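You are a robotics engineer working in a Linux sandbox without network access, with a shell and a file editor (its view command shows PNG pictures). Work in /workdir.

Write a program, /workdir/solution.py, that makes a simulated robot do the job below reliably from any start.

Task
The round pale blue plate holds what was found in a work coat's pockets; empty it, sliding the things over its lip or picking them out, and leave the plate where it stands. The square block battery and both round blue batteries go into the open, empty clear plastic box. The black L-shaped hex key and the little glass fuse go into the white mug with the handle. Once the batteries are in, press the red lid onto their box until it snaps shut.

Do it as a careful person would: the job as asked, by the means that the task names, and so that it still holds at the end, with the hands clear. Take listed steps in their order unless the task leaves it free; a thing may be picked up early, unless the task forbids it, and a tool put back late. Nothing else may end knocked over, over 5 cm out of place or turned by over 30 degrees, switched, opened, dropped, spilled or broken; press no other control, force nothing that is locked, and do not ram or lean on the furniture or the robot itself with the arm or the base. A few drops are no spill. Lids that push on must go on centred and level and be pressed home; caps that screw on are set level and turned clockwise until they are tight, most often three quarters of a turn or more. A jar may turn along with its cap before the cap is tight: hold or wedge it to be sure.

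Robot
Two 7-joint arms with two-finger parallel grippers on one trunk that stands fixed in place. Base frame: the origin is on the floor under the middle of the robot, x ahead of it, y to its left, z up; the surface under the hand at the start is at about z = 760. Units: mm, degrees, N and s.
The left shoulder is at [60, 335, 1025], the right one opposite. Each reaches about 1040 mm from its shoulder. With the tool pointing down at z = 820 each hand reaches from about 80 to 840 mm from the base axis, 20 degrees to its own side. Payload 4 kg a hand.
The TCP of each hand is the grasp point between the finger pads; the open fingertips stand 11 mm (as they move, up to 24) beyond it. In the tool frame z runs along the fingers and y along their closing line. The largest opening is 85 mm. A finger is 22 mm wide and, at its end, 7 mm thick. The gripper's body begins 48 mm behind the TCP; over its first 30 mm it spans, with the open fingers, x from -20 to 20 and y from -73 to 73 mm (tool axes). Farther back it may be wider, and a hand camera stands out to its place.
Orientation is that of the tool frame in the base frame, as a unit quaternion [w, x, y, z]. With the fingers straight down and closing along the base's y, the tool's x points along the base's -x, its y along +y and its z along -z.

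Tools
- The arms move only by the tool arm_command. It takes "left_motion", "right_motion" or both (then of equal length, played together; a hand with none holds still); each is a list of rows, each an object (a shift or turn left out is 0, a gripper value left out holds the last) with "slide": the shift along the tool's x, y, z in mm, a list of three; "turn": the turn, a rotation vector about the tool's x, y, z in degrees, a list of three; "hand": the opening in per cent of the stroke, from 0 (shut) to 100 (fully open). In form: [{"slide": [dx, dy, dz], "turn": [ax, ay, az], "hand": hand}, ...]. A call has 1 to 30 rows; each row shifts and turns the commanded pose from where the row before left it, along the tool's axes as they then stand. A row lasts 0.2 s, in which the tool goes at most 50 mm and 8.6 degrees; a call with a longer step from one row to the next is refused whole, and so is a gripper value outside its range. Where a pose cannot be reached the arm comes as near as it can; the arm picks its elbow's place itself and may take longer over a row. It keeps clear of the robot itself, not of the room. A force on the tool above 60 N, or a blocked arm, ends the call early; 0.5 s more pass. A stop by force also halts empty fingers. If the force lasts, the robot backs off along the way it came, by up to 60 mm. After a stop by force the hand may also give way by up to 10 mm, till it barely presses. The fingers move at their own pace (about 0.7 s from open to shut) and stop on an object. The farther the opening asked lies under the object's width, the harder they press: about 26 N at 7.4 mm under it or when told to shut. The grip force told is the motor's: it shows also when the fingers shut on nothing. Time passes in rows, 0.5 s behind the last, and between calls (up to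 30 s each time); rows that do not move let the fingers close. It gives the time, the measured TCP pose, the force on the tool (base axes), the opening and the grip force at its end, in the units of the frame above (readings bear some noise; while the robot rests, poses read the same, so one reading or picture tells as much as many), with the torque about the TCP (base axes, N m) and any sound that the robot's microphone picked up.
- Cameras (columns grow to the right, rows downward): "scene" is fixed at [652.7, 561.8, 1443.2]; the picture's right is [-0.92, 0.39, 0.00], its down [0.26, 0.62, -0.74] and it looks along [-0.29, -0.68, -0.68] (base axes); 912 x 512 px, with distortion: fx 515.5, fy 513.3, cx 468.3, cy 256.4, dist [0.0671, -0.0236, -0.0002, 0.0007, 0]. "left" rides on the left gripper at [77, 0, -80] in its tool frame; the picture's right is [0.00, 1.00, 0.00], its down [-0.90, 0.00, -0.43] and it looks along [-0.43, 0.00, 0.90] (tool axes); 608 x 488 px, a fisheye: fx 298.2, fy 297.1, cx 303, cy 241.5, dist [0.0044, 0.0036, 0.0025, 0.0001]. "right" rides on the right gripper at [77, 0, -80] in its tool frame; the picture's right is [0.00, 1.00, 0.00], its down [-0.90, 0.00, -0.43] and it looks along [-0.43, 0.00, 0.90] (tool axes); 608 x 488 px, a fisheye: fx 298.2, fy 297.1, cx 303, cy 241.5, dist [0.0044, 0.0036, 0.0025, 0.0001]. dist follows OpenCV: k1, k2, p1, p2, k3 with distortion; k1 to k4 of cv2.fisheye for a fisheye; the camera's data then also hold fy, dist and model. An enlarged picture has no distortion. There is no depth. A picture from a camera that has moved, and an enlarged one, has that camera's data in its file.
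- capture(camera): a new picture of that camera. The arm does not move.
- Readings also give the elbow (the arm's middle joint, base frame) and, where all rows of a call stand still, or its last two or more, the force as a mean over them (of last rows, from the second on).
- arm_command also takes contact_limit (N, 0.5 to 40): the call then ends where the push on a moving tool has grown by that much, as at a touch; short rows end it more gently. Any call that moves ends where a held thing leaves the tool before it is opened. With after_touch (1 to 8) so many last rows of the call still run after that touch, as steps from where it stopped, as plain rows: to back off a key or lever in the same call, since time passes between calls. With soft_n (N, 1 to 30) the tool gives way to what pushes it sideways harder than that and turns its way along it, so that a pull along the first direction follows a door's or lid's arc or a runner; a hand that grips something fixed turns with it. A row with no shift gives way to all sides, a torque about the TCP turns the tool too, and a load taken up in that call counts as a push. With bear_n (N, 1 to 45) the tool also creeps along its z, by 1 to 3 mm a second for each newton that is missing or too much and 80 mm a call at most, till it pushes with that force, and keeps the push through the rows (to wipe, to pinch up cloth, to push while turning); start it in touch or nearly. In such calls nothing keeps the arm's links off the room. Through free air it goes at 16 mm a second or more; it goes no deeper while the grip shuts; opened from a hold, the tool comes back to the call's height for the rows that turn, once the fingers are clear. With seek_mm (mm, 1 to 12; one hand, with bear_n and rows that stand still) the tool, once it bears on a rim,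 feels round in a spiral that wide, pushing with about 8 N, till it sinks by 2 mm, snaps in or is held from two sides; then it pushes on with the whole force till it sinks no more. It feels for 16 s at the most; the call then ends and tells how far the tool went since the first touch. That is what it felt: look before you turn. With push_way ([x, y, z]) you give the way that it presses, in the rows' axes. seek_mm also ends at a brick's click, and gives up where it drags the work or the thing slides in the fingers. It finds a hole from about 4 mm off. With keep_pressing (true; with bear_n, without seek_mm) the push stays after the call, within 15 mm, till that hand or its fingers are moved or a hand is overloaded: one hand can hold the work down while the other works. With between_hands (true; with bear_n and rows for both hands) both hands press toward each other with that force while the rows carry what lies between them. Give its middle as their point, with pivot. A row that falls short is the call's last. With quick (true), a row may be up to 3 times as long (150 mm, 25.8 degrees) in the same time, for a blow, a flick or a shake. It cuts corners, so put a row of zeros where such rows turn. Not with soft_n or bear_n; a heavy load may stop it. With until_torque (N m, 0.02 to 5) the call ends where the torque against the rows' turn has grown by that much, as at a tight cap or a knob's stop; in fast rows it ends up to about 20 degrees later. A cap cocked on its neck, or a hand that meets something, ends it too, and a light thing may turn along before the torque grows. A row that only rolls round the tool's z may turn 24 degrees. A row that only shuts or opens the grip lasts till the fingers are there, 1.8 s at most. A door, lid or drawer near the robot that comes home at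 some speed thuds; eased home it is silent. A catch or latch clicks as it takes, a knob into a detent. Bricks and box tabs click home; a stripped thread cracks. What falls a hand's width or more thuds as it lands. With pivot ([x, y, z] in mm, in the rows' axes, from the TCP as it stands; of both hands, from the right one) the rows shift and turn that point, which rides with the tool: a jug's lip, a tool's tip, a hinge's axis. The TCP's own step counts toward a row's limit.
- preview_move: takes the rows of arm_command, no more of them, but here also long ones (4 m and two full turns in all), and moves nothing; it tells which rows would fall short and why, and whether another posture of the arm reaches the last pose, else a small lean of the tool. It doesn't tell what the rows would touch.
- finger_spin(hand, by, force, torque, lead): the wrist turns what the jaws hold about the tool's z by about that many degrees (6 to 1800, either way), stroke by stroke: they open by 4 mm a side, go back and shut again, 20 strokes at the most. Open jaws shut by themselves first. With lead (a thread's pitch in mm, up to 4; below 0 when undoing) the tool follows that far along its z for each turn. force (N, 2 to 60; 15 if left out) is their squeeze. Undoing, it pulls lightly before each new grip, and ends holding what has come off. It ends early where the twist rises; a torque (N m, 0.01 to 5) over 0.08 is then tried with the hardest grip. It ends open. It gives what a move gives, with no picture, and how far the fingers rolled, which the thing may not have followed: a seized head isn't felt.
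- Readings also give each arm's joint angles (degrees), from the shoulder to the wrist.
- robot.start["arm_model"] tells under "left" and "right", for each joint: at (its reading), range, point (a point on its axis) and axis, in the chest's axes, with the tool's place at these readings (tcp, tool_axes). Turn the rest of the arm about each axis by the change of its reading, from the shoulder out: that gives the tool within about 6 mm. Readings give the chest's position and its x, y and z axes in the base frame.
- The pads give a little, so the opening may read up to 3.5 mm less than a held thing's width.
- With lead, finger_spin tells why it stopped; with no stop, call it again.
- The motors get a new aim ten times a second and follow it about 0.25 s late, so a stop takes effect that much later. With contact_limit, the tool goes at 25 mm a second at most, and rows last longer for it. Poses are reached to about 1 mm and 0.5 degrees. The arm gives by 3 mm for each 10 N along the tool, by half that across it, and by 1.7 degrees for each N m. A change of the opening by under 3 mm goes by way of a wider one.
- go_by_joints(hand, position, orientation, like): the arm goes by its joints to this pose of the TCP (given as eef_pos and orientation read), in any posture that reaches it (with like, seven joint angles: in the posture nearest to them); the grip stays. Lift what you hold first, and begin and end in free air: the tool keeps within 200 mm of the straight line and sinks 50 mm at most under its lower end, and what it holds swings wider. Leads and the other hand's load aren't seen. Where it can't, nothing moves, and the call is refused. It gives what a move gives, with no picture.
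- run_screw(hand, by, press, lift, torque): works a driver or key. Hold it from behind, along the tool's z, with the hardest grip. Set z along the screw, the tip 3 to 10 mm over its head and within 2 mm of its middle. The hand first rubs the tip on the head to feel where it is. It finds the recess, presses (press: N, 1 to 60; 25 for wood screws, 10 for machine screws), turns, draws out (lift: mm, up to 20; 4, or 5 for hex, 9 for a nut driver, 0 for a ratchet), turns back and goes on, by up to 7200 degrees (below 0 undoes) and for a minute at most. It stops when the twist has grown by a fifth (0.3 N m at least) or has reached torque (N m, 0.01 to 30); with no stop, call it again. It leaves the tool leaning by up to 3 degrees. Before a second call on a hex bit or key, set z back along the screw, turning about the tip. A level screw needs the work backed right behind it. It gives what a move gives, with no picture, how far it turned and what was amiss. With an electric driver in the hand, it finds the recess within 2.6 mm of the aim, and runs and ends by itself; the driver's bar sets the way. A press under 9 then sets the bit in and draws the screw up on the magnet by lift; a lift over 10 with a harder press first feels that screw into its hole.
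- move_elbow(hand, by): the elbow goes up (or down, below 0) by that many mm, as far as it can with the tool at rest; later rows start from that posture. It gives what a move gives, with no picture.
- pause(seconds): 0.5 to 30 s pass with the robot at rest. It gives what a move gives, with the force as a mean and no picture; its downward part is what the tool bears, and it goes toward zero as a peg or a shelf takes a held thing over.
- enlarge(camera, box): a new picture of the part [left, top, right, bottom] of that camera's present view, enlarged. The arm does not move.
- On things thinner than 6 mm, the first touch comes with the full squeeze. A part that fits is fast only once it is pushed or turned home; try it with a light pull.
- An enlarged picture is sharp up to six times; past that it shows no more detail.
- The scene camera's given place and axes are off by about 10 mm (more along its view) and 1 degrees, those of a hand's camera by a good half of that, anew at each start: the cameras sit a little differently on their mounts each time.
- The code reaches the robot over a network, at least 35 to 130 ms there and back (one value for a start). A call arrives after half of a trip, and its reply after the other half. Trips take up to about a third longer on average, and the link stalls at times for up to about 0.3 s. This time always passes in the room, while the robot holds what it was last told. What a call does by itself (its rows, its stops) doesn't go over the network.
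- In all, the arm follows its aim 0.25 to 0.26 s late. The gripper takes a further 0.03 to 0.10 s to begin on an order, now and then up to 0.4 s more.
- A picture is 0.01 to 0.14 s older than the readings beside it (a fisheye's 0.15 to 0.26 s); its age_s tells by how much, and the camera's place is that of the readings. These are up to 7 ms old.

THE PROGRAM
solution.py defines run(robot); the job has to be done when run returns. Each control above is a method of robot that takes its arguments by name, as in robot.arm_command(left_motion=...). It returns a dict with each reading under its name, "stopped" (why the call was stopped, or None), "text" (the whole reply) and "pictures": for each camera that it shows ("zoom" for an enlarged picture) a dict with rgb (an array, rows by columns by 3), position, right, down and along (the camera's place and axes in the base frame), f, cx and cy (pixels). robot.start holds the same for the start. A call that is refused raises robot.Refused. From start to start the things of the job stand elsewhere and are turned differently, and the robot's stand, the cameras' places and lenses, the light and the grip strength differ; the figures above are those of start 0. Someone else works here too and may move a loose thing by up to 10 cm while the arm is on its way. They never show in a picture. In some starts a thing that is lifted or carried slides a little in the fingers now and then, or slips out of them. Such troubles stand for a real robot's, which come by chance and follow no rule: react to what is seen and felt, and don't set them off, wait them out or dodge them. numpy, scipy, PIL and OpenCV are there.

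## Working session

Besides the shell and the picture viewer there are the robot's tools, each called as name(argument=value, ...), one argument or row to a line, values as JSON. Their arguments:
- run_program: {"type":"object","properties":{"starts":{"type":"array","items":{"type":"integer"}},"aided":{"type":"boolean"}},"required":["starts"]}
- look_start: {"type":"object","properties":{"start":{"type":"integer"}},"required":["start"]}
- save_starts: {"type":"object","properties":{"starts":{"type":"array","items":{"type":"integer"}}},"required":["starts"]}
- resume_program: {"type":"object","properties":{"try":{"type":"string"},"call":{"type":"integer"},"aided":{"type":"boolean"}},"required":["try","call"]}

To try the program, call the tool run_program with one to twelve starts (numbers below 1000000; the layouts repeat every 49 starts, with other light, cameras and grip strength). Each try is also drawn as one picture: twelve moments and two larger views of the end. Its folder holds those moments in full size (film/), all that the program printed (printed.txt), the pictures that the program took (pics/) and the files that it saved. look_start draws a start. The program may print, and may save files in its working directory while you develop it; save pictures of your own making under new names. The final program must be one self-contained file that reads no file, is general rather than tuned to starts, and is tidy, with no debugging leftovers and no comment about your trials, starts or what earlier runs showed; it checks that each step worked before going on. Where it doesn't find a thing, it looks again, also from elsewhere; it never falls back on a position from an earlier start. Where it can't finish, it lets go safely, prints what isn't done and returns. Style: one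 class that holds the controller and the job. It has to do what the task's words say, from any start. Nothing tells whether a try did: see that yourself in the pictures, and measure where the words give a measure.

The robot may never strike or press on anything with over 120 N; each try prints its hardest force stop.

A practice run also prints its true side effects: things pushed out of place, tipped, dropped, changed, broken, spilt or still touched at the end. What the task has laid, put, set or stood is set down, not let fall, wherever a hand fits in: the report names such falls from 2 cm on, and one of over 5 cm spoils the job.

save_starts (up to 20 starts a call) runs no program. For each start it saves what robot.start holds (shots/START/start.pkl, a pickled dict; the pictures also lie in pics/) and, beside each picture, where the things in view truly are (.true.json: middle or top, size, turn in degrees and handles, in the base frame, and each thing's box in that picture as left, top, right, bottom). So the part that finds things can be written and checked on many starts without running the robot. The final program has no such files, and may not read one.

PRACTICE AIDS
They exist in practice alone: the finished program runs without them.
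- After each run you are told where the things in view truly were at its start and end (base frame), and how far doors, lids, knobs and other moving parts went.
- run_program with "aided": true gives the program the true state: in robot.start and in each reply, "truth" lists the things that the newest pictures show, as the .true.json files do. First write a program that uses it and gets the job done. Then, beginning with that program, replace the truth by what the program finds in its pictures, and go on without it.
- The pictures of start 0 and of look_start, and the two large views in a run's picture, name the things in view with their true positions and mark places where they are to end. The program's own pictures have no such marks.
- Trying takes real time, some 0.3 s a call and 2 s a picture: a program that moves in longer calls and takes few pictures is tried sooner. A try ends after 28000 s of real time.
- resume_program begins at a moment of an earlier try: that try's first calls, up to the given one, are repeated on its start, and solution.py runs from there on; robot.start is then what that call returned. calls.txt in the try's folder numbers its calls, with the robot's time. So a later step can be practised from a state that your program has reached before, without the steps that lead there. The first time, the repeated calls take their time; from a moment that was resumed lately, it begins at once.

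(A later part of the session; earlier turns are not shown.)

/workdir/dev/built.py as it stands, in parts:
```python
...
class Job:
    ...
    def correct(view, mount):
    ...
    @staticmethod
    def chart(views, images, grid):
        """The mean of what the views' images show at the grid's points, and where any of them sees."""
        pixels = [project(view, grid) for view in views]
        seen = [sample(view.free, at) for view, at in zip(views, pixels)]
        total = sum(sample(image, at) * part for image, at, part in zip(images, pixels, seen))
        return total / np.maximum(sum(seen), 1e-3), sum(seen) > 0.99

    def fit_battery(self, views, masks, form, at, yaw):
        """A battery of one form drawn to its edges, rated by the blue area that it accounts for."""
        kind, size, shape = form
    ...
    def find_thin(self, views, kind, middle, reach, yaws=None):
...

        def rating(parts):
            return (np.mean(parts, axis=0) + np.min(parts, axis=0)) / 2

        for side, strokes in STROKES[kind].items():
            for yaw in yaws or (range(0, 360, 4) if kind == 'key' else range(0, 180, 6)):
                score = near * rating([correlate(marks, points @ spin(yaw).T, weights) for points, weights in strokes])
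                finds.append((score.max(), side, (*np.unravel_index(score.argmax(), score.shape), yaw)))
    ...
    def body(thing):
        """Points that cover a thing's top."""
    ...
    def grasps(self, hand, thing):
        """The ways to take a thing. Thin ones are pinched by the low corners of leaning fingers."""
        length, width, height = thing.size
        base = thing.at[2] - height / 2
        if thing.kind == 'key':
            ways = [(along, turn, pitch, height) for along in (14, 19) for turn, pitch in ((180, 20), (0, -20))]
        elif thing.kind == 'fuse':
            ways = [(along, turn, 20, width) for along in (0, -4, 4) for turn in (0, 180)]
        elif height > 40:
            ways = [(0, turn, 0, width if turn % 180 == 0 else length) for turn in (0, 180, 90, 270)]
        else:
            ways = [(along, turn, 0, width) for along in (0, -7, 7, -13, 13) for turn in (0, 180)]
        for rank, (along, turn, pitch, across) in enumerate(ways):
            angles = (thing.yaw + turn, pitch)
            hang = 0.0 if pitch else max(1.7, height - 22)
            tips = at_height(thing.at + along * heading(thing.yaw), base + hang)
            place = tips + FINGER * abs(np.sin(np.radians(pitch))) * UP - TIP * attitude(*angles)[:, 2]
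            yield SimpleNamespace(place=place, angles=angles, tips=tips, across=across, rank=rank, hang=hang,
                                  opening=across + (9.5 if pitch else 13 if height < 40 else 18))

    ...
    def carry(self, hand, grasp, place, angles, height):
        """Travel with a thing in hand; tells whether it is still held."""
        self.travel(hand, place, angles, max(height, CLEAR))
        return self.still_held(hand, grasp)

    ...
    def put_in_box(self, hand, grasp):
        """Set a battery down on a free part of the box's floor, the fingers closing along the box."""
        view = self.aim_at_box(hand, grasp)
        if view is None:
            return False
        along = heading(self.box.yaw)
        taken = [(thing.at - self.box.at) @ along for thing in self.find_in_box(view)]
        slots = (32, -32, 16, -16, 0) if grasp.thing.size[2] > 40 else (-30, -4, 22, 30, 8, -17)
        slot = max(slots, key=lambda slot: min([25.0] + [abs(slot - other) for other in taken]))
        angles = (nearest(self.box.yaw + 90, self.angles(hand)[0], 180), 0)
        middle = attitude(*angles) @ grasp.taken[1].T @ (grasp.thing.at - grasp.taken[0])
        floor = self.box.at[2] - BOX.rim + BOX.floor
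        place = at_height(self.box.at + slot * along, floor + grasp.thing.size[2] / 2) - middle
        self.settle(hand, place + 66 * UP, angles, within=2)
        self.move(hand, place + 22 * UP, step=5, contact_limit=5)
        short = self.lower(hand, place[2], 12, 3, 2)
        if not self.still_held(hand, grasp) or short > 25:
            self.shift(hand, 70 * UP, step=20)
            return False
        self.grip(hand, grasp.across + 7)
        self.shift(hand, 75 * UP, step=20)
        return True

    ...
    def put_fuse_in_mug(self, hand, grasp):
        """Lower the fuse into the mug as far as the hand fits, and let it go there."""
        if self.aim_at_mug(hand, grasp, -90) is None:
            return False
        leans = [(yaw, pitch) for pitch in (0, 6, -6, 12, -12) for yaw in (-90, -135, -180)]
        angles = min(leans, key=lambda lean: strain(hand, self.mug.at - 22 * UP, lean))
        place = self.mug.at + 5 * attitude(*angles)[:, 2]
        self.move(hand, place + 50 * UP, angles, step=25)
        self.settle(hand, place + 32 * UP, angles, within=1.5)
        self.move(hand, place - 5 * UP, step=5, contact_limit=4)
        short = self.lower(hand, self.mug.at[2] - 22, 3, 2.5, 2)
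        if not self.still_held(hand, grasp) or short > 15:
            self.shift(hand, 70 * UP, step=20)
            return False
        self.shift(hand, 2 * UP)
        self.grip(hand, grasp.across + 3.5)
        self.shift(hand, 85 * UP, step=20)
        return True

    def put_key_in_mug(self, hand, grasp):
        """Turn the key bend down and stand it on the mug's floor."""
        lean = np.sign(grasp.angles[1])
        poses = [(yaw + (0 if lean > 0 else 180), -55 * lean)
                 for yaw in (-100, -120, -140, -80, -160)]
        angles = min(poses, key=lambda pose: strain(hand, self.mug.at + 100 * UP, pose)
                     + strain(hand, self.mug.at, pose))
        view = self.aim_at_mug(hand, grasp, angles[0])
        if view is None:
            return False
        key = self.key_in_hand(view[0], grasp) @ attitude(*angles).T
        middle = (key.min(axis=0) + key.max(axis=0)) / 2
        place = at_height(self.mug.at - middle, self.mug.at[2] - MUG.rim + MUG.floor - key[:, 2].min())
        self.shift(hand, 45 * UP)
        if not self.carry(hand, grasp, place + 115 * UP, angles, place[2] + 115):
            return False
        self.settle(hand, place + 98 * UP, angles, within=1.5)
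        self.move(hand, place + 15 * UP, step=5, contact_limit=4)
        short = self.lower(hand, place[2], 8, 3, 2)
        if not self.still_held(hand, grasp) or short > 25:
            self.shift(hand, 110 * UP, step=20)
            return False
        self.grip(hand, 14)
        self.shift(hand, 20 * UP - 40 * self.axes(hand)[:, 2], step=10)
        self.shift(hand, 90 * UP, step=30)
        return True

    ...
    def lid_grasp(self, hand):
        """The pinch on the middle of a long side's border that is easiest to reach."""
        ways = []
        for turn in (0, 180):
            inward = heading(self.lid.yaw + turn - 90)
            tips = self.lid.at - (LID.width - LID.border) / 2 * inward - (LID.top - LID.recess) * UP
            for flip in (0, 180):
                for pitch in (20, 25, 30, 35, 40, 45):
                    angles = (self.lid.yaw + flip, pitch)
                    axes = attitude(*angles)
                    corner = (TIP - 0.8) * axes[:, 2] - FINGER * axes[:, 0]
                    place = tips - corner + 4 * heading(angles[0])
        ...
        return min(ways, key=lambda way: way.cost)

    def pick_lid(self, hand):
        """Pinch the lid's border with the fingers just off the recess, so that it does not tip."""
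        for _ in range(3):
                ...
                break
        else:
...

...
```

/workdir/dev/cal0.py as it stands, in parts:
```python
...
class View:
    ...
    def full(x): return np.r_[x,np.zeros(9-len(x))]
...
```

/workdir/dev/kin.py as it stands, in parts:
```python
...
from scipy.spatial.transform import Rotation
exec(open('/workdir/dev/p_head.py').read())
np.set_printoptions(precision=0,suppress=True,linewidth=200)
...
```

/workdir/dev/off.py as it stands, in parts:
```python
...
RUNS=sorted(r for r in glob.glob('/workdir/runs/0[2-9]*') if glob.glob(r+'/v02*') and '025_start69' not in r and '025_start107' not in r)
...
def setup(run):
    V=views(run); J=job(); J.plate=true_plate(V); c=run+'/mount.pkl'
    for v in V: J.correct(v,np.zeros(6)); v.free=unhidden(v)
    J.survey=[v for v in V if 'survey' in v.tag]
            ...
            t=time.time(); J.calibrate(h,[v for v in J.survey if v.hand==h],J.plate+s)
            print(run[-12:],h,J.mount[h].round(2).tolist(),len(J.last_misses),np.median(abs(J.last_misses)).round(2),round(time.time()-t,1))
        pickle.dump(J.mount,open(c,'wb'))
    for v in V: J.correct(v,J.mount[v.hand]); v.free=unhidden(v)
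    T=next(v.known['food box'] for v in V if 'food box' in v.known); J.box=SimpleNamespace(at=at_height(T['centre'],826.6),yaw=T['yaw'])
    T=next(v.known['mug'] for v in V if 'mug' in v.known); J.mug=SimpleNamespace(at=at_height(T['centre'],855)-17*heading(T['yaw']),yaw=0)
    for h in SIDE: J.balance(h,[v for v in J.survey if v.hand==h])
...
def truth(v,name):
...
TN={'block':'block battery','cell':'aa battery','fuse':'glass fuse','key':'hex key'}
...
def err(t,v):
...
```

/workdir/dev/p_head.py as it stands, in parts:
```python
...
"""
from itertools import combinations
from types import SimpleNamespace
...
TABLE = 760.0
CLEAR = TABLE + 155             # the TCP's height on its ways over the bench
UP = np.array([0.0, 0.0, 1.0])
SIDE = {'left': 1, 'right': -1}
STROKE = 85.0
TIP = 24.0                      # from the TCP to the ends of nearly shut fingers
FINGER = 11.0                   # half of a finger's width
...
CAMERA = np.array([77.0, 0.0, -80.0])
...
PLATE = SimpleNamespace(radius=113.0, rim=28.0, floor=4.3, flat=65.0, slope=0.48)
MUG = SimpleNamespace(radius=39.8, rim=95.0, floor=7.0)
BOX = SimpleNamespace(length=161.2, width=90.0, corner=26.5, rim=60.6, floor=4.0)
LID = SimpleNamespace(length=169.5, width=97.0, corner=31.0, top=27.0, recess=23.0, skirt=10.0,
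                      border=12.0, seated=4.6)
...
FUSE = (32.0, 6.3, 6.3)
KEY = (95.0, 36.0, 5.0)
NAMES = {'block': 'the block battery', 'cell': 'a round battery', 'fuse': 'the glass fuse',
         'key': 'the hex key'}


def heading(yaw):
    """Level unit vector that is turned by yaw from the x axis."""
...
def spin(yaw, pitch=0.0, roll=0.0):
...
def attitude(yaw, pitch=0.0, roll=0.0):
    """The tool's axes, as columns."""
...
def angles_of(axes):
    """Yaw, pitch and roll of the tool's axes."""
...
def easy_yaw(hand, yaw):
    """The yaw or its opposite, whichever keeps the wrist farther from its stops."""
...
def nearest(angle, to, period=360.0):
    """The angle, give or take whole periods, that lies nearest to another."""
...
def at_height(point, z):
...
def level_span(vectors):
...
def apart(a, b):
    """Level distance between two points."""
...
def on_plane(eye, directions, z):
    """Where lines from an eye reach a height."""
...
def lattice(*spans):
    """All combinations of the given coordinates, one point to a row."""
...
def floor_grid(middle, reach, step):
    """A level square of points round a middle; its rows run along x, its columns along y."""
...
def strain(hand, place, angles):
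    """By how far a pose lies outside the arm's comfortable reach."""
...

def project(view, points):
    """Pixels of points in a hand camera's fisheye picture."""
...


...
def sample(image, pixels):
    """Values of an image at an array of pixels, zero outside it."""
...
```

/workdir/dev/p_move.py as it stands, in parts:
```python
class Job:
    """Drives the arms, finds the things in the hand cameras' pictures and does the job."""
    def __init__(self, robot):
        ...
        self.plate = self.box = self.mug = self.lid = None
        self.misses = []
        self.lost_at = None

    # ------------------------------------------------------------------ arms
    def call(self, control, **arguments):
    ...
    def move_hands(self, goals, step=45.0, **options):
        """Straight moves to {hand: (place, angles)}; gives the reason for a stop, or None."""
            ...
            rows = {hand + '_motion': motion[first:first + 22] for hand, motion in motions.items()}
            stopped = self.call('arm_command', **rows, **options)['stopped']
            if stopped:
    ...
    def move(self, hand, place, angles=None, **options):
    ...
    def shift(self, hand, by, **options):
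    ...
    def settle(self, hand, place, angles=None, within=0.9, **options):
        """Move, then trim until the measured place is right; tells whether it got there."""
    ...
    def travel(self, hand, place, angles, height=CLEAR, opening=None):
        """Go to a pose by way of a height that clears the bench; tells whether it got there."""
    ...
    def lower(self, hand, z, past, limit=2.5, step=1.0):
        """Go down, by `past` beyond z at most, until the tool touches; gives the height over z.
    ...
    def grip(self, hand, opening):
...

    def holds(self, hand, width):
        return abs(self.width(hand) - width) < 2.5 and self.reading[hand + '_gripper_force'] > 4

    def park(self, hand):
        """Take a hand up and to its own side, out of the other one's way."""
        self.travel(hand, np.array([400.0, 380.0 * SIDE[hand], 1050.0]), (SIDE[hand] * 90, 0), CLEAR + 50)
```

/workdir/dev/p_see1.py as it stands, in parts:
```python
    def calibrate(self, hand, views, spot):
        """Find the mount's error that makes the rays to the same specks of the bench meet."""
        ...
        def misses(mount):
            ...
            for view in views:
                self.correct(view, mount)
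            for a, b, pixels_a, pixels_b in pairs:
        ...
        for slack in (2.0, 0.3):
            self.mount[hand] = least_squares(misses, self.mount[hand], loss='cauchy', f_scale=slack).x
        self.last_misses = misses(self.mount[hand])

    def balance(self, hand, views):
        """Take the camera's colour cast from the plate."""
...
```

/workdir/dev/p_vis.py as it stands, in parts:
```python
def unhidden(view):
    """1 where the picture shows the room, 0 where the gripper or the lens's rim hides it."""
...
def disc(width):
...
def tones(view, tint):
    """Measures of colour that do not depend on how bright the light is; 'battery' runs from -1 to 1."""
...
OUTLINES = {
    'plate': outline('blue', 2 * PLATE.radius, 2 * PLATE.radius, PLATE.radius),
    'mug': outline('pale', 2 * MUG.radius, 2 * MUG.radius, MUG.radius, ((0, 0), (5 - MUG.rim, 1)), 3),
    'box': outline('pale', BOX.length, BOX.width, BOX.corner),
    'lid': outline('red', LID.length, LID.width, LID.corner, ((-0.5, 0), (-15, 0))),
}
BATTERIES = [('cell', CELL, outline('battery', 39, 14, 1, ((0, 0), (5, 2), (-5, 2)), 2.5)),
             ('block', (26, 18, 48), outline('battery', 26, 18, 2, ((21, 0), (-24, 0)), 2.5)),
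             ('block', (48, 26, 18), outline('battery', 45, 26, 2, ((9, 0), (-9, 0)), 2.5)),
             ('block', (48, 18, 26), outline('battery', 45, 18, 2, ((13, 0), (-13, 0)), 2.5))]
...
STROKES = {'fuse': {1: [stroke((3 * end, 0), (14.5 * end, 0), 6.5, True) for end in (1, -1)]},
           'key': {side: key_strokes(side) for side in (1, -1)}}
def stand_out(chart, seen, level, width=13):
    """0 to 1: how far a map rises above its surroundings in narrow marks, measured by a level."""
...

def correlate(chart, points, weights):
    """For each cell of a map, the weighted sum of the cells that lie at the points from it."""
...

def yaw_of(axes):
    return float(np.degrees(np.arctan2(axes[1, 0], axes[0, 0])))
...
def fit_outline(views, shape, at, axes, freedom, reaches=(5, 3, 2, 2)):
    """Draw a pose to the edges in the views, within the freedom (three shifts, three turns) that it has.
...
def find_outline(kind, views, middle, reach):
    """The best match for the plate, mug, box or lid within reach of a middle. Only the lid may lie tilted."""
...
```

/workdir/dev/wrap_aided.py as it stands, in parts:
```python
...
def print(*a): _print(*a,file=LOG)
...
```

```bash
cd /workdir/dev; python - <<'EOF'
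s=open('p_head.py').read()
s=s.replace("LID = SimpleNamespace(length=169.5, width=97.0, corner=31.0,","LID = SimpleNamespace(length=170.5, width=97.0, corner=32.0,")
s=s.replace('''NAMES = {'block': 'the block battery', 'cell': 'a round battery', 'fuse': 'the glass fuse',
         'key': 'the hex key'}
''','''NAMES = {'cell': 'the round batteries', 'block': 'the block battery', 'fuse': 'the glass fuse',
         'key': 'the hex key'}
HOMES = {'cell': 'box', 'block': 'box', 'fuse': 'mug', 'key': 'mug'}
SURE = 0.6                      # share of an outline that has to lie on edges
''')
s=s.replace("from itertools import combinations","from itertools import combinations, product")
open('p_head.py','w').write(s)
s=open('p_vis.py').read()
s=s.replace("((-0.5, 0), (-15, 0))","((0, 3.2), (-1, 1), (-3.2, 0), (-15.3, -1))")
s=s.replace('''def correlate(chart''','''def rating(parts):
    """How well all strokes of a figure match."""
    return (np.mean(parts, axis=0) + np.min(parts, axis=0)) / 2


def correlate(chart''')
s=s.replace('''def yaw_of(axes):''','''def chart(views, images, grid):
    """The mean of what the views' images show at the grid's points."""
    pixels = [project(view, grid) for view in views]
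    seen = [sample(view.free, at) for view, at in zip(views, pixels)]
    total = sum(sample(image, at) * part for image, at, part in zip(images, pixels, seen))
    return total / np.maximum(sum(seen), 1e-3)


def yaw_of(axes):''')
open('p_vis.py','w').write(s)
s=open('p_move.py').read()
s=s.replace('''        self.misses = []
        self.lost_at = None
''','''        self.contents = {'box': 0.0, 'mug': 0.0}
        self.held = {}
        self.misses = []
        self.losses = []
''')
open('p_move.py','w').write(s)
s=open('p_see1.py').read()
s=s.replace("        self.last_misses = misses(self.mount[hand])\n","")
s=s.rstrip('\n')+'\n\n'
open('p_see1.py','w').write(s)
EOF
cat > p_see0.py <<'EOF'
    # --------------------------------------------------------------- cameras

    def view_of(self, hand, picture):
        """A hand camera's picture with the poses of the camera and the tool."""
        view = SimpleNamespace(
            hand=hand, rgb=picture['rgb'], dist=np.array(picture['dist']),
            focal=np.array([picture['f'], picture['fy']]), centre=np.array([picture['cx'], picture['cy']]),
            told=(np.array(picture['position'], float),
                  np.stack([picture['right'], picture['down'], picture['along']], 1)),
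            tool=(self.place(hand), self.axes(hand)), opening=self.width(hand))
        return self.develop(view)

    def develop(self, view):
        """Work what is known of the camera's mount and colour cast into a view."""
        remount(view, self.mount[view.hand])
        view.free, view.tones = unhidden(view), tones(view, self.tint[view.hand])
        return view

    def look(self, *hands):
        """New views of the given hands' cameras, taken at rest."""
        self.call('pause', seconds=0.5)
        return [self.view_of(hand, self.call('capture', camera=hand)['pictures'][hand]) for hand in hands]

    def look_down(self, hand, target, height, aside=(0, 0)):
        """A view from that height over a target; an empty hand opens to be out of the picture."""
        eye = target + height * UP + [aside[0], SIDE[hand] * aside[1], 0]
        leans = product(SIDE[hand] * np.array([90, 135, 45, 180, 0]), (20, 5, 35))
        place, angles = min(((eye - attitude(*lean) @ CAMERA, lean) for lean in leans),
                            key=lambda pose: strain(hand, *pose))
        self.travel(hand, place, angles, opening=None if self.holds(hand) else STROKE)
        return self.look(hand)

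    def look_twice(self, hand, target, height):
        """Two views of a target, so that glare and tall things can be told from what lies there."""
        return self.look_down(hand, target, height, (0, 50)) + self.look_down(hand, target, height, (45, -25))

    def find_plate(self):
        """Find the plate in the first pictures, or else from high over the bench."""
        views = [self.view_of(hand, self.robot.start['pictures'][hand]) for hand in SIDE]
        for x in (350, 550, None):
            plate = max((find_outline('plate', [view], np.array([450, 0, TABLE + PLATE.rim]), 400)
                         for view in views), key=lambda find: find.share)
            if plate.share > SURE:
                self.plate = at_height(plate.at, TABLE)
                return True
            if x:
                views = self.look_down('left', np.array([x, 150, TABLE]), 400)
        return False

    def survey_bench(self):
        """Look round with both hands; the views also tell how the cameras sit on their mounts."""
        spots = {'left': self.plate + [40, 230, 0], 'right': self.plate + [10, -150, 0]}
        for x, y, z, yaw, pitch in ((0, 30, 250, 90, 20), (0, 0, 180, 45, 5), (30, 0, 220, 15, 20),
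                                    (30, 0, 270, 10, 0), (0, 0, 200, 100, -8), (-20, 0, 170, 135, 10),
                                    (-30, 0, 230, 180, -5)):
            goals = {hand: (spot + [x, SIDE[hand] * y, z], (SIDE[hand] * yaw, pitch))
                     for hand, spot in spots.items()}
            if self.survey:
                self.move_hands(goals)
            else:
                for hand in sorted(SIDE, key=lambda hand: SIDE[hand] * self.place(hand)[1]):
                    self.travel(hand, *goals[hand])
            self.survey += self.look(*SIDE)
        for hand, spot in spots.items():
            views = [view for view in self.survey if view.hand == hand]
            self.calibrate(hand, views, spot)
            self.balance(hand, views)
        self.survey = [self.develop(view) for view in self.survey]
        self.plate = at_height(find_outline('plate', self.survey, self.plate + PLATE.rim * UP, 130).at, TABLE)
        self.box, self.mug, self.lid = (
            find_outline(kind, self.survey, self.plate + height * UP, 450)
            for kind, height in (('box', BOX.rim + 3), ('mug', MUG.rim), ('lid', LID.top)))

EOF
python - <<'EOF'
s=open('/workdir/dev/p_see1.py').read()
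s=s.replace("self.correct(view, mount)","remount(view, mount)")
s=s.replace('''            self.mount[hand] = least_squares(misses, self.mount[hand], loss='cauchy', f_scale=slack).x
''','''            self.mount[hand] = least_squares(misses, self.mount[hand], loss='cauchy', f_scale=slack).x
''')
open('/workdir/dev/p_see1.py','w').write(s)
s=open('/workdir/dev/p_head.py').read()
s=s.replace('''def project(view, points):''','''def remount(view, mount):
    """Set a view's camera pose: the one told, with the mount's three shifts and three turns."""
    place, axes = view.told
    view.place = place + axes @ mount[:3]
    view.axes = axes @ Rotation.from_rotvec(mount[3:], degrees=True).as_matrix()


def project(view, points):''')
open('/workdir/dev/p_head.py','w').write(s)
s=open('/workdir/dev/p_move.py').read()
s=s.replace('''    def holds(self, hand, width):
        return abs(self.width(hand) - width) < 2.5 and self.reading[hand + '_gripper_force'] > 4
''','''    def holds(self, hand):
        """Whether the fingers still press on the thing that they took; notes where it was lost."""
        if hand in self.held and (abs(self.width(hand) - self.held[hand].across) > 2.5
                                  or self.reading[hand + '_gripper_force'] < 4):
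            del self.held[hand]
            self.losses.append(at_height(self.place(hand), TABLE))
        return hand in self.held

    def let_go(self, hand, opening):
        self.held.pop(hand, None)
        self.grip(hand, opening)
''')
open('/workdir/dev/p_move.py','w').write(s)
s=open('/workdir/dev/off.py').read()
s=s.replace("J.correct(v,np.zeros(6))","remount(v,np.zeros(6))").replace("J.correct(v,J.mount[v.hand])","remount(v,J.mount[v.hand])")
s=s.replace("len(J.last_misses),np.median(abs(J.last_misses)).round(2),","")
s=s.replace("yaw=T['yaw'])\n    T=next","yaw=T['yaw'],axes=spin(T['yaw']))\n    T=next").replace("-17*heading(T['yaw']),yaw=0)","-17*heading(T['yaw']),yaw=0,axes=spin(0))\n    T=next((v.known['lid'] for v in V if 'lid' in v.known)); J.lid=SimpleNamespace(at=at_height(T['centre'],787),yaw=T['yaw'],axes=spin(T['yaw']))")
open('/workdir/dev/off.py','w').write(s)
EOF
cat > p_see2.py <<'EOF'
    def update(self, kind, hand, views):
        """See where the box, mug or lid is now, from higher up if need be; tells whether it has stayed."""
        before = getattr(self, kind)
        found = find_outline(kind, views, before.at, 130)
        stayed = found.share > SURE
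        for height, reach in ((220, 200), (320, 450)):
            if found.share <= SURE:
                found = find_outline(kind, self.look_twice(hand, before.at, height), before.at, reach)
        if found.share > SURE:
            setattr(self, kind, found)
        turned = kind != 'mug' and abs(nearest(found.yaw - before.yaw, 0, 180)) > 15
        return stayed and apart(found.at, before.at) < 15 and not turned

    # ---------------------------------------------------------- small things

    def ground(self, points):
        """Height of the plate or the table under the points."""
        radius = level_span(points - self.plate)
        dish = PLATE.floor + PLATE.slope * np.maximum(0, radius - PLATE.flat)
        return TABLE + np.where(radius < PLATE.radius, dish, 0)

    def on_ground(self, points, lift):
        return np.concatenate([points[..., :2], self.ground(points)[..., None] + lift], axis=-1)

    def at_large(self, points):
        """Which of the points lie neither in the box nor in the mug."""
        local = np.abs((points - self.box.at) @ self.box.axes)
        boxed = (local[..., 0] < BOX.length / 2 - 10) & (local[..., 1] < BOX.width / 2 - 8)
        return ~boxed & (level_span(points - self.mug.at) > MUG.radius)

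    def fit_battery(self, views, masks, form, at, yaw):
        """A battery of one form drawn to its edges, rated by the blue area that it accounts for."""
        kind, size, shape = form
        axes, freedom = spin(yaw), [20, 20, 0.01, 0.01, 0.01, 40]
        for reaches in ((9, 6), (3, 2)):
            at, axes, _ = fit_outline(views, shape, self.on_ground(at, size[2] / 2), axes, freedom, reaches)
        thing = SimpleNamespace(kind=kind, size=size, form=form, at=at, yaw=yaw_of(axes), covers=[])
        areas, blues = [], []
        for view, mask in zip(views, masks):
            cover = np.zeros(mask.shape, np.uint8)
            corners = project(view, at + shape.rings.reshape(-1, 3) @ axes.T)
            cv2.fillConvexPoly(cover, cv2.convexHull(np.rint(corners).astype(np.int32)), 1)
            thing.covers.append(cv2.dilate(cover, None, iterations=3) > 0)
            areas.append(mask[cover > 0].sum() * (np.linalg.norm(at - view.place) / view.focal[0]) ** 2)
            blues += list(view.tones['blue'][(cover > 0) & (mask > 0)])
        deep = np.clip((np.percentile(blues or [0], 70) - 0.88) / 0.15, -1, 1)
        thing.score = np.mean(areas) * (1 + 0.25 * (deep if kind == 'cell' else -deep))
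        if kind == 'cell':
            ends = at + lattice([-27, -24, -22, 22, 24, 27], [-3, 0, 3], [2]) @ axes.T
            grey = chart(views, [view.tones['grey'] for view in views], ends.reshape(2, -1, 3))
            thing.at = at + 6 * axes[:, 0] * np.sign(grey[1].mean() - grey[0].mean())
        return thing

    def find_batteries(self, views, middle, reach, forms=BATTERIES):
        """The batteries within reach of a middle; the blue patches are accounted for one by one."""
        grid = self.on_ground(floor_grid(middle, reach + 30, 1.5), 12)
        near = (level_span(grid - middle) <= reach) & self.at_large(grid)
        masks, found = [view.tones['battery'] * (view.free > 0) for view in views], []
        for _ in range(6):
            share = chart(views, [np.maximum(mask, 0) for mask in masks], grid)
            share = cv2.GaussianBlur(share, (0, 0), 4) * near
            if share.max() < 0.3:
                break
            seed = grid[np.unravel_index(share.argmax(), share.shape)]
            thing = max((self.fit_battery(views, masks, form, seed, yaw)
                         for form in forms for yaw in range(0, 180, 30)), key=lambda fit: fit.score)
            near &= np.linalg.norm(grid - seed, axis=2) > 8
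            if thing.score > 150:
                if self.at_large(thing.at):
                    found.append(thing)
                for mask, cover in zip(masks, thing.covers):
                    mask[cover] = 0
        return found

    def marks(self, view, grid):
        """Two maps of the thin marks on the ground, the dark and the light grey ones; NaN where hidden."""
        pixels = project(view, grid)
        at_rim = on_plane(view.place, grid - view.place, TABLE + PLATE.rim)
        seen = sample(view.free * (cv2.dilate(view.tones['battery'], disc(9)) < 0), pixels) > 0.99
        seen &= ((level_span(grid - self.plate) < PLATE.radius - 10)
                 | (level_span(at_rim - self.plate) > PLATE.radius + 4))
        dark = stand_out(sample(view.tones['dark'], pixels), seen, 0.6)
        grey = stand_out(sample(view.tones['grey'], pixels), seen, 0.2)
        black = cv2.dilate(cv2.morphologyEx(dark, cv2.MORPH_OPEN, disc(3)), disc(5))
        return np.where(seen, [dark, grey * np.clip((0.75 - black) / 0.25, 0, 1)], np.nan)

    def common_marks(self, views, grid):
        return np.nan_to_num(np.fmin.reduce([self.marks(view, grid) for view in views])).astype(np.float32)

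    def find_thin(self, views, kind, middle, reach, yaws=None):
        """The fuse or the key within reach of a middle. Off the plate, only new marks count."""
        grid = self.on_ground(floor_grid(middle, reach + (65 if kind == 'key' else 30), 1.0), 3)
        layer, near = int(kind == 'fuse'), (level_span(grid - middle) <= reach) & self.at_large(grid)
        marks, off_plate = self.common_marks(views, grid)[layer], level_span(grid - self.plate) > PLATE.radius
        if (near & off_plate).any():
            old = np.array([self.marks(view, grid)[layer] for view in self.survey if view.hand == views[0].hand])
            old = np.nansum(old, axis=0) / np.maximum(np.isfinite(old).sum(axis=0), 1)
            marks = np.float32(np.maximum(marks - old * off_plate, 0))
        finds = []
        for side, strokes in STROKES[kind].items():
            for yaw in (range(0, 360, 4) if kind == 'key' else range(0, 180, 6)) if yaws is None else yaws:
                score = near * rating([correlate(marks, points @ spin(yaw).T, weights) for points, weights in strokes])
                finds.append((score.max(), side, (*np.unravel_index(score.argmax(), score.shape), yaw)))
        score, side, pose = max(finds)
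        marks = cv2.GaussianBlur(marks, (0, 0), 1.5)
        pose = minimize(lambda pose: -sum(weights @ sample(marks, (pose[:2] + points @ spin(pose[2])[:2].T)[:, ::-1])
                                          for points, weights in STROKES[kind][side]),
                        pose, method='Nelder-Mead', options={'initial_simplex': pose + np.eye(4, 3), 'xatol': 0.05}).x
        size = KEY if kind == 'key' else FUSE
        thing = SimpleNamespace(kind=kind, size=size, side=side, yaw=pose[2], score=score,
                                at=self.on_ground(grid[0, 0] + [*pose[:2], 0], size[2] / 2))
        return [thing] if score > 0.35 else []

    def obstacles(self, views, thing, batteries):
        """Groups of top points of all that the hand has to miss round a thing."""
        grid = self.on_ground(floor_grid(thing.at, 90, 1.0), 3)
        marked = cv2.morphologyEx(self.common_marks(views, grid).max(axis=0), cv2.MORPH_OPEN, disc(3)) > 0.5
        thin = grid[::2, ::2][marked[::2, ::2]] + 3 * UP
        thin = thin[level_span(thin[:, None] - body(thing)).min(axis=1) > 6]
        rims = [OUTLINES[kind].rings[0] @ site.axes.T + site.at
                for kind, site in (('box', self.box), ('mug', self.mug), ('lid', self.lid))]
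        return [thin, *rims, *(body(other) for other in batteries if other is not thing)]

    def locate(self, hand, kind):
        """The easiest thing of a kind and its obstacles: from the plate, from where one was lost, or round there."""
        spots = [(self.plate, 210, 100)] + [(place, 230, 160) for place in self.losses[:-3:-1]]
        spots += [(self.plate + [x, y * SIDE[hand], 0], 300, 260) for x, y in ((0, 200), (80, -30))]
        for middle, height, reach in spots:
            views = self.look_twice(hand, middle, height)
            plate = find_outline('plate', views, self.plate + PLATE.rim * UP, 130)
            if middle is self.plate and plate.share > SURE:
                middle = self.plate = at_height(plate.at, TABLE)
            batteries = self.find_batteries(views, middle, reach)
            things = ([thing for thing in batteries if thing.kind == kind] if HOMES[kind] == 'box'
                      else self.find_thin(views, kind, middle, reach))
            if things:
                return min(((thing, self.obstacles(views, thing, batteries)) for thing in things),
                           key=lambda find: self.best_grasp(hand, *find).cost)
        return None, None

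    def find_again(self, views, thing):
        """A thing as it shows from close by, or None if it has gone."""
        if HOMES[thing.kind] == 'box':
            finds = self.find_batteries(views, thing.at, 12, [thing.form])
        else:
            finds = self.find_thin(views, thing.kind, thing.at, 12, thing.yaw + np.arange(-16, 17, 4))
        return min(finds, key=lambda find: apart(find.at, thing.at), default=None)

    def blue_in_box(self, views):
        """For each patch of 2 by 2 mm of the box's floor that has a battery on it, how far along it lies."""
        local = lattice(np.arange(-66, 67, 2), np.arange(-36, 37, 2), [BOX.floor + 12 - BOX.rim])
        blue = chart(views, [view.tones['battery'] for view in views], self.box.at + local @ self.box.axes.T)
        return local[blue > 0, 0]

    def marks_in_mug(self, view):
        """Area of the marks on the mug's floor that are no part of its rings of light and shade."""
        grid = floor_grid(self.mug.at + (MUG.floor + 3 - MUG.rim) * UP, 50, 0.5)
        dark = sample(view.tones['dark'], project(view, grid))
        detail = cv2.GaussianBlur(dark, (0, 0), 1.5) - cv2.GaussianBlur(dark, (0, 0), 8)
        rings = cv2.warpPolar(detail, (33, 180), (100, 100), 66, cv2.INTER_LINEAR)
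        marked = np.abs(rings - np.median(rings, axis=0)) > 0.07
        return float(np.sum(marked * np.radians(2 * np.arange(33))))

    def arrived(self, hand, kind):
        """Look into the box or the mug, and tell whether there is more in it than before."""
        home = HOMES[kind]
        for _ in range(2):
            views = self.look_down(hand, getattr(self, home).at, 170)
            if self.update(home, hand, views):
                break
        amount = 4 * len(self.blue_in_box(views)) if home == 'box' else self.marks_in_mug(views[0])
        grown = amount > self.contents[home] + (150 if home == 'box' else 30)
        self.contents[home] = amount
        return grown

    def key_in_hand(self, view, grasp):
        """The held key's points in the tool's axes, and by how much it has sunk round the pinch."""
        key, (place, axes) = grasp.thing, grasp.taken
        pinch, frame = (at_height(grasp.tips, key.at[2]) - place) @ axes, axes.T @ spin(key.yaw)
        middle = (key.at - place) @ axes - pinch
        marks = stand_out(view.tones['dark'], view.free > 0, 0.6, 29) * view.free

        def posed(points, sink, roll, slide):
            return pinch + (points + middle @ frame + [slide, 0, 0]) @ (frame @ spin(0, sink, roll)).T

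        def match(change):
            parts = [weights @ sample(marks, project(view, view.tool[0] + posed(points, *change) @ view.tool[1].T))
                     for points, weights in STROKES['key'][key.side][1:]]
            return rating(parts) - np.abs(change) @ [0.002, 0.001, 0.015]

        change = max(product(range(-9, 55, 3), range(-40, 41, 10), range(-9, 10, 3)), key=match)
        change = change if match(change) > 0.3 else (0, 0, 0)
        return posed((body(key) - key.at - key.size[2] / 2 * UP) @ spin(key.yaw), *change), change[0]

    @staticmethod
    def lid_in_hand(view, grasp):
        """The held lid's middle and axes in the tool's axes; it may have swung round the pinch."""
        (place, axes), (middle, frame) = view.tool, grasp.lid
        fits = []
        for swing in (0, -8, 8, -16, 16):
            turn = axes @ spin(0, swing)
            fits.append(fit_outline([view], OUTLINES['lid'], place + axes @ (TIP * UP) + turn @ (middle - TIP * UP),
                                    turn @ frame, [5] * 6, (8, 5, 3, 2, 2)))
        at, turned, share = max(fits, key=lambda fit: round(fit[2], 1))
        return ((at - place) @ axes, axes.T @ turned) if share > SURE else grasp.lid

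EOF
python - <<'EOF'
s=open('/workdir/dev/p_vis.py').read()
s+='''def body(thing):
    """Points that cover a small thing's top."""
    length, width, height = thing.size
    if thing.kind == 'key':
        flat = np.vstack([lattice(np.arange(0, length, 2.0), [-2.5, 2.5]),
                          lattice([length - 5, length], thing.side * np.arange(0, width - 2, 2.0))]) - [length / 2, 0]
    else:
        flat = lattice(np.linspace(-length / 2, length / 2, 25), np.linspace(-width / 2, width / 2, 7))
    return thing.at + np.c_[flat, np.full(len(flat), height / 2)] @ spin(thing.yaw).T


'''
open('/workdir/dev/p_vis.py','w').write(s)
EOF
cat > p_job.py <<'EOF'
    # --------------------------------------------------------------- picking

    @staticmethod
    def grasps(thing):
        """The ways to take a thing. Thin ones are pinched by the low corners of leaning fingers."""
        length, width, height = thing.size
        base = thing.at[2] - height / 2
        if thing.kind == 'key':
            ways = [(along - length / 2, turn, pitch, height)
                    for along in (14, 19) for turn, pitch in ((180, 20), (0, -20))]
        elif thing.kind == 'fuse':
            ways = [(along, turn, 20, width) for along in (0, -4, 4) for turn in (0, 180)]
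        elif height > 40:
            ways = [(0, turn, 0, width if turn % 180 == 0 else length) for turn in (0, 180, 90, 270)]
        else:
            ways = [(along, turn, 0, width) for along in (0, -7, 7, -13, 13) for turn in (0, 180)]
        for rank, (along, turn, pitch, across) in enumerate(ways):
            angles = (thing.yaw + turn, pitch)
            hang = 0.0 if pitch else max(1.7, height - 22)
            tips = at_height(thing.at + along * heading(thing.yaw), base + hang)
            place = tips + FINGER * abs(np.sin(np.radians(pitch))) * UP - TIP * attitude(*angles)[:, 2]
            yield SimpleNamespace(thing=thing, place=place, angles=angles, tips=tips, across=across, hang=hang,
                                  opening=across + (9.5 if pitch else 13 if height < 40 else 18), cost=0.15 * rank)

    def best_grasp(self, hand, thing, obstacles):
        """The grasp that best fits into the reach, between the obstacles and on the plate's slope."""
        grasps = list(self.grasps(thing))
        for grasp in grasps:
            (yaw, pitch), half = grasp.angles, grasp.opening / 2
            grasp.cost += 0.5 * strain(hand, grasp.place, grasp.angles) + 0.004 * abs(nearest(yaw - 110 * SIDE[hand], 0))
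            for points in obstacles:
                points = points[points[:, 2] > grasp.tips[2]] - grasp.tips
                local = np.abs(points @ attitude(yaw, pitch))
                gaps = np.maximum(local[:, 0] - np.interp(points[:, 2], [35, 36, 72, 100], [FINGER, 22, 22, 40]),
                                  local[:, 1] - np.interp(points[:, 2], [25, 45, 72], [half + 8, half + 33, 73]))
                grasp.cost += 2 * np.clip(2.5 - gaps.min(initial=9), 0, 6)
            ends = lattice([-FINGER, 0, FINGER], [-half - 7, half + 7], [0])
            ends[:, 2] = -np.sin(np.radians(pitch)) * ends[:, 0]
            ends = grasp.tips + ends @ spin(yaw).T - ends[:, 2].min() * UP
            grasp.cost += max(0.0, np.max(self.ground(ends) - ends[:, 2])) * (3 if pitch else 1)
            grasp.cost += 4 * sum(apart(miss.place, grasp.place) < 3 and abs(nearest(miss.angles[0] - yaw, 0)) < 15
                                  for miss in self.misses)
        return min(grasps, key=lambda grasp: grasp.cost)

    def pick(self, hand, thing, obstacles):
        """Take a thing, looking once more from just above it; tells whether it is held."""
        for _ in range(3):
            grasp = self.best_grasp(hand, thing, obstacles)
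            hover = grasp.place - 65 * attitude(*grasp.angles)[:, 2]
            self.travel(hand, hover, grasp.angles, opening=grasp.opening)
            before, thing = thing, self.find_again(self.look(hand), thing)
            if thing is None:
                self.misses.append(grasp)
                return False
            if apart(thing.at, before.at) < 4 and abs(nearest(thing.yaw - before.yaw, 0, 180)) < 8:
                break
        grasp = min(self.grasps(thing), key=lambda way: np.linalg.norm(way.place - grasp.place)
                    + abs(nearest(way.angles[0] - grasp.angles[0], 0)))
        thin = grasp.angles[1] != 0
        clear = thing.size[2] - grasp.hang + (4 if apart(thing.at, self.plate) < PLATE.flat else 14)
        if (self.settle(hand, grasp.place + clear * UP, grasp.angles, step=20, contact_limit=8)
                and self.lower(hand, grasp.place[2], *((5, 2.5, 1) if thin else (0, 4, 3))) < clear - 2):
            self.grip(hand, grasp.across - (4.5 if thing.kind == 'fuse' else 9))
            self.held[hand], grasp.taken = grasp, (self.place(hand), self.axes(hand))
            if self.holds(hand):
                self.shift(hand, 20 * UP, step=7)
        if not self.holds(hand):
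            self.misses.append(grasp)
            self.let_go(hand, grasp.opening)
            self.shift(hand, 60 * UP, step=15)
        return self.holds(hand)

    def carry(self, hand, place, angles, height):
        """Travel with a thing in hand; tells whether it is still held."""
        self.travel(hand, place, angles, max(height, CLEAR))
        return self.holds(hand)

    def put_back(self, hand):
        """Set down what the hand still holds where it was taken."""
        if self.holds(hand):
            grasp = self.held[hand]
            if self.carry(hand, grasp.place + 40 * UP, grasp.angles, CLEAR + 50):
                self.lower(hand, grasp.place[2], 5, 3, 2)
            self.let_go(hand, grasp.opening)
            self.shift(hand, 60 * UP, step=15)

    # --------------------------------------------------------------- placing

    def put_in_box(self, hand, grasp):
        """Set a battery down on a free part of the box's floor, the fingers closing along the box."""
        yaw = easy_yaw(hand, self.box.yaw + 90)
        if not self.carry(hand, self.box.at + 45 * heading(yaw) + 85 * UP, (yaw, 0), CLEAR):
            return False
        views = self.look(hand)
        if not self.update('box', hand, views):
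            return False
        taken = self.blue_in_box(views)
        slots = (32, -32, 16, -16, 0) if grasp.thing.size[2] > 40 else (30, -30, 4, -4, 17, -17)
        slot = max(slots, key=lambda slot: -np.sum(np.abs(taken - slot) < grasp.across / 2 + 11) // 12)
        angles = (nearest(self.box.yaw + 90, yaw, 180), 0)
        middle = attitude(*angles) @ grasp.taken[1].T @ (grasp.thing.at - grasp.taken[0])
        floor = self.box.at + slot * self.box.axes[:, 0] + (BOX.floor - BOX.rim) * UP
        place = floor + grasp.thing.size[2] / 2 * UP - middle
        self.settle(hand, place + 66 * UP, angles, within=2)
        self.move(hand, place + 22 * UP, step=5, contact_limit=5)
        down = self.lower(hand, place[2], 12, 3, 2) < 25 and self.holds(hand)
        if down:
            self.let_go(hand, grasp.across + 7)
        self.shift(hand, 75 * UP, step=20)
        return down

    def aim_at_mug(self, hand, grasp, yaw):
        """Bring the held thing near the mug; gives a view of both if the mug has stayed in its place."""
        poses = [(self.mug.at + 60 * heading(yaw) + 75 * UP, (yaw, pitch)) for pitch in (grasp.angles[1], 10, 0, 30)]
        place, angles = min(poses, key=lambda pose: strain(hand, *pose))
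        if not self.carry(hand, place, angles, place[2]):
            return None
        views = self.look(hand)
        return views[0] if self.update('mug', hand, views) else None

    def put_fuse_in_mug(self, hand, grasp):
        """Lower the fuse into the mug as far as the hand fits, and let it go there."""
        if self.aim_at_mug(hand, grasp, 90 * SIDE[hand]) is None:
            return False
        leans = [(yaw * SIDE[hand], pitch) for pitch in (0, 6, -6, 12, -12) for yaw in (90, 135, 180)]
        angles = min(leans, key=lambda lean: strain(hand, self.mug.at - 22 * UP, lean))
        place = self.mug.at + 5 * attitude(*angles)[:, 2]
        self.move(hand, place + 50 * UP, angles, step=25)
        self.settle(hand, place + 32 * UP, angles, within=1.5)
        self.move(hand, place - 5 * UP, step=5, contact_limit=4)
        down = self.lower(hand, self.mug.at[2] - 22, 3, 2.5, 2) < 15 and self.holds(hand)
        if down:
            self.shift(hand, 2 * UP)
            self.let_go(hand, grasp.across + 3.5)
        self.shift(hand, 85 * UP, step=20)
        return down

    def put_key_in_mug(self, hand, grasp):
        """Turn the key bend down and stand it on the mug's floor."""
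        lean = np.sign(grasp.angles[1])
        yaw = min((yaw * SIDE[hand] + (0 if lean > 0 else 180) for yaw in (100, 120, 140, 80, 160)),
                  key=lambda yaw: sum(strain(hand, self.mug.at + rise * UP, (yaw, -55 * lean)) for rise in (0, 100)))
        view = self.aim_at_mug(hand, grasp, yaw)
        if view is None:
            return False
        key, sunk = self.key_in_hand(view, grasp)
        angles = (yaw, (max(sunk, 0) - 55) * lean)
        key = key @ attitude(*angles).T
        middle = (key.min(axis=0) + key.max(axis=0)) / 2
        place = at_height(self.mug.at - middle, self.mug.at[2] - MUG.rim + MUG.floor - key[:, 2].min())
        self.shift(hand, 55 * UP)
        if not self.carry(hand, place + 130 * UP, angles, place[2] + 130):
            return False
        self.settle(hand, place + 104 * UP, angles, within=1.5, step=20)
        self.move(hand, place + 15 * UP, step=5, contact_limit=4)
        down = self.lower(hand, place[2], 12, 3, 2) < 25 and self.holds(hand)
        if down:
            self.let_go(hand, 14)
            self.shift(hand, 20 * UP - 40 * self.axes(hand)[:, 2], step=10)
        self.shift(hand, 100 * UP, step=30)
        return down

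    def stow(self, kind, count, put):
        """Move the things of a kind to their place, trying again after a miss or a slip."""
        hand, seen, set_down = self.take_turn(getattr(self, HOMES[kind])), 0, 0
        for _ in range(5 + 2 * count):
            thing, obstacles = self.locate(hand, kind)
            if thing is None:
                if set_down >= count:
                    print(f'Not sure: {NAMES[kind]} went into the {HOMES[kind]} but could not be seen there.')
                return set_down >= count
            if self.pick(hand, thing, obstacles):
                set_down += any(self.holds(hand) and put(hand, self.held[hand]) for _ in range(4))
                self.put_back(hand)
                seen += self.arrived(hand, kind)
            if seen == count:
                return True
        return False

    # ------------------------------------------------------------------- lid

    def lid_grasp(self, hand):
        """The pinch on the middle of a long side's border that is easiest to reach."""
        ways = []
        for side, flip, pitch in product((1, -1), (0, 180), range(20, 50, 5)):
            tips = self.lid.at + self.lid.axes @ [0, side * (LID.width - LID.border) / 2, LID.recess - LID.top]
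            axes = self.lid.axes @ attitude(flip, pitch)
            angles = angles_of(axes)
            place = tips - (TIP - 0.8) * axes[:, 2] + FINGER * axes[:, 0] + 4 * heading(angles[0])
            cost = strain(hand, place, angles) + strain(hand, place + 110 * UP, angles)
            cost += 0.1 * pitch + 0.02 * abs(nearest(angles[0] - 90 * SIDE[hand], 0)) + 0.02 * place[0]
            cost += 20 * (apart(tips, self.mug.at) < MUG.radius + 50)
            cost += 4 * sum(apart(miss.place, place) < 25 for miss in self.misses)
            ways.append(SimpleNamespace(place=place, angles=angles, across=LID.border, opening=30, cost=cost))
        return min(ways, key=lambda way: way.cost)

    def pick_lid(self, hand):
        """Pinch the lid's border with the fingers just off the recess, so that it does not tip."""
        grasp = self.lid_grasp(hand)
        hover = grasp.place - 75 * attitude(*grasp.angles)[:, 2]
        self.travel(hand, hover, grasp.angles, max(CLEAR, hover[2]), grasp.opening)
        if not self.update('lid', hand, self.look(hand)):
            return False
        grasp = self.lid_grasp(hand)
        self.travel(hand, grasp.place + 40 * UP, grasp.angles)
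        self.settle(hand, grasp.place + 9 * UP, grasp.angles, step=20, contact_limit=8)
        short = self.lower(hand, grasp.place[2], 6, 2)
        self.settle(hand, grasp.place + (short + 1) * UP, within=0.45)
        self.grip(hand, 8)
        self.held[hand] = grasp
        if self.holds(hand):
            self.grip(hand, 0)
            place, axes = self.place(hand), self.axes(hand)
            grasp.lid = (self.lid.at - place) @ axes, axes.T @ self.lid.axes
            self.shift(hand, 20 * UP, step=5)
        if not self.holds(hand):
            self.misses.append(grasp)
            self.let_go(hand, 24)
            self.shift(hand, 60 * UP, step=15)
        return self.holds(hand)

    def lid_over_box(self, hand, grasp):
        """Tool pose that has the held lid level, with its skirt on the box's rim."""
        middle, frame = grasp.lid
        poses = [(self.box.at + (LID.top - LID.skirt) * UP - axes @ middle, angles_of(axes))
                 for axes in (spin(self.box.yaw + turn) @ frame.T for turn in (0, 180))]
        return min(poses, key=lambda pose: strain(hand, *pose) + 0.1 * abs(nearest(pose[1][0] - 85 * SIDE[hand], 0)))

    def lay_lid(self, hand, grasp):
        """Carry the lid beside the box, see both once more, and set it down on the rim."""
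        place, angles = self.lid_over_box(hand, grasp)
        outward = attitude(*angles) @ grasp.lid[0] * [1, 1, 0]
        beside = place + 2.2 * outward + 60 * heading(angles[0]) + 40 * UP
        if not self.carry(hand, beside, angles, beside[2] + 5):
            return False
        view, = self.look(hand)
        grasp.lid = self.lid_in_hand(view, grasp)
        view.free *= cv2.dilate(view.tones['red'], disc(7)) < 0.7
        if not self.update('box', hand, [view]):
            return False
        place, angles = self.lid_over_box(hand, grasp)
        self.move(hand, place + 30 * UP, angles, step=25)
        self.settle(hand, place + 13 * UP, angles, within=0.6)
        self.lower(hand, place[2], 6, 3, 2)
        down = self.holds(hand)
        if down:
            self.shift(hand, 0.8 * UP)
            self.let_go(hand, 17)
        self.shift(hand, 30 * UP, step=10)
        return down

    def press_lid(self, hand):
        """Press on the lid's middle, feeling round for its seat if it lies high; tells whether it is home."""
        seat, home = self.box.at[2] + LID.seated + TIP, False
        for _ in range(3):
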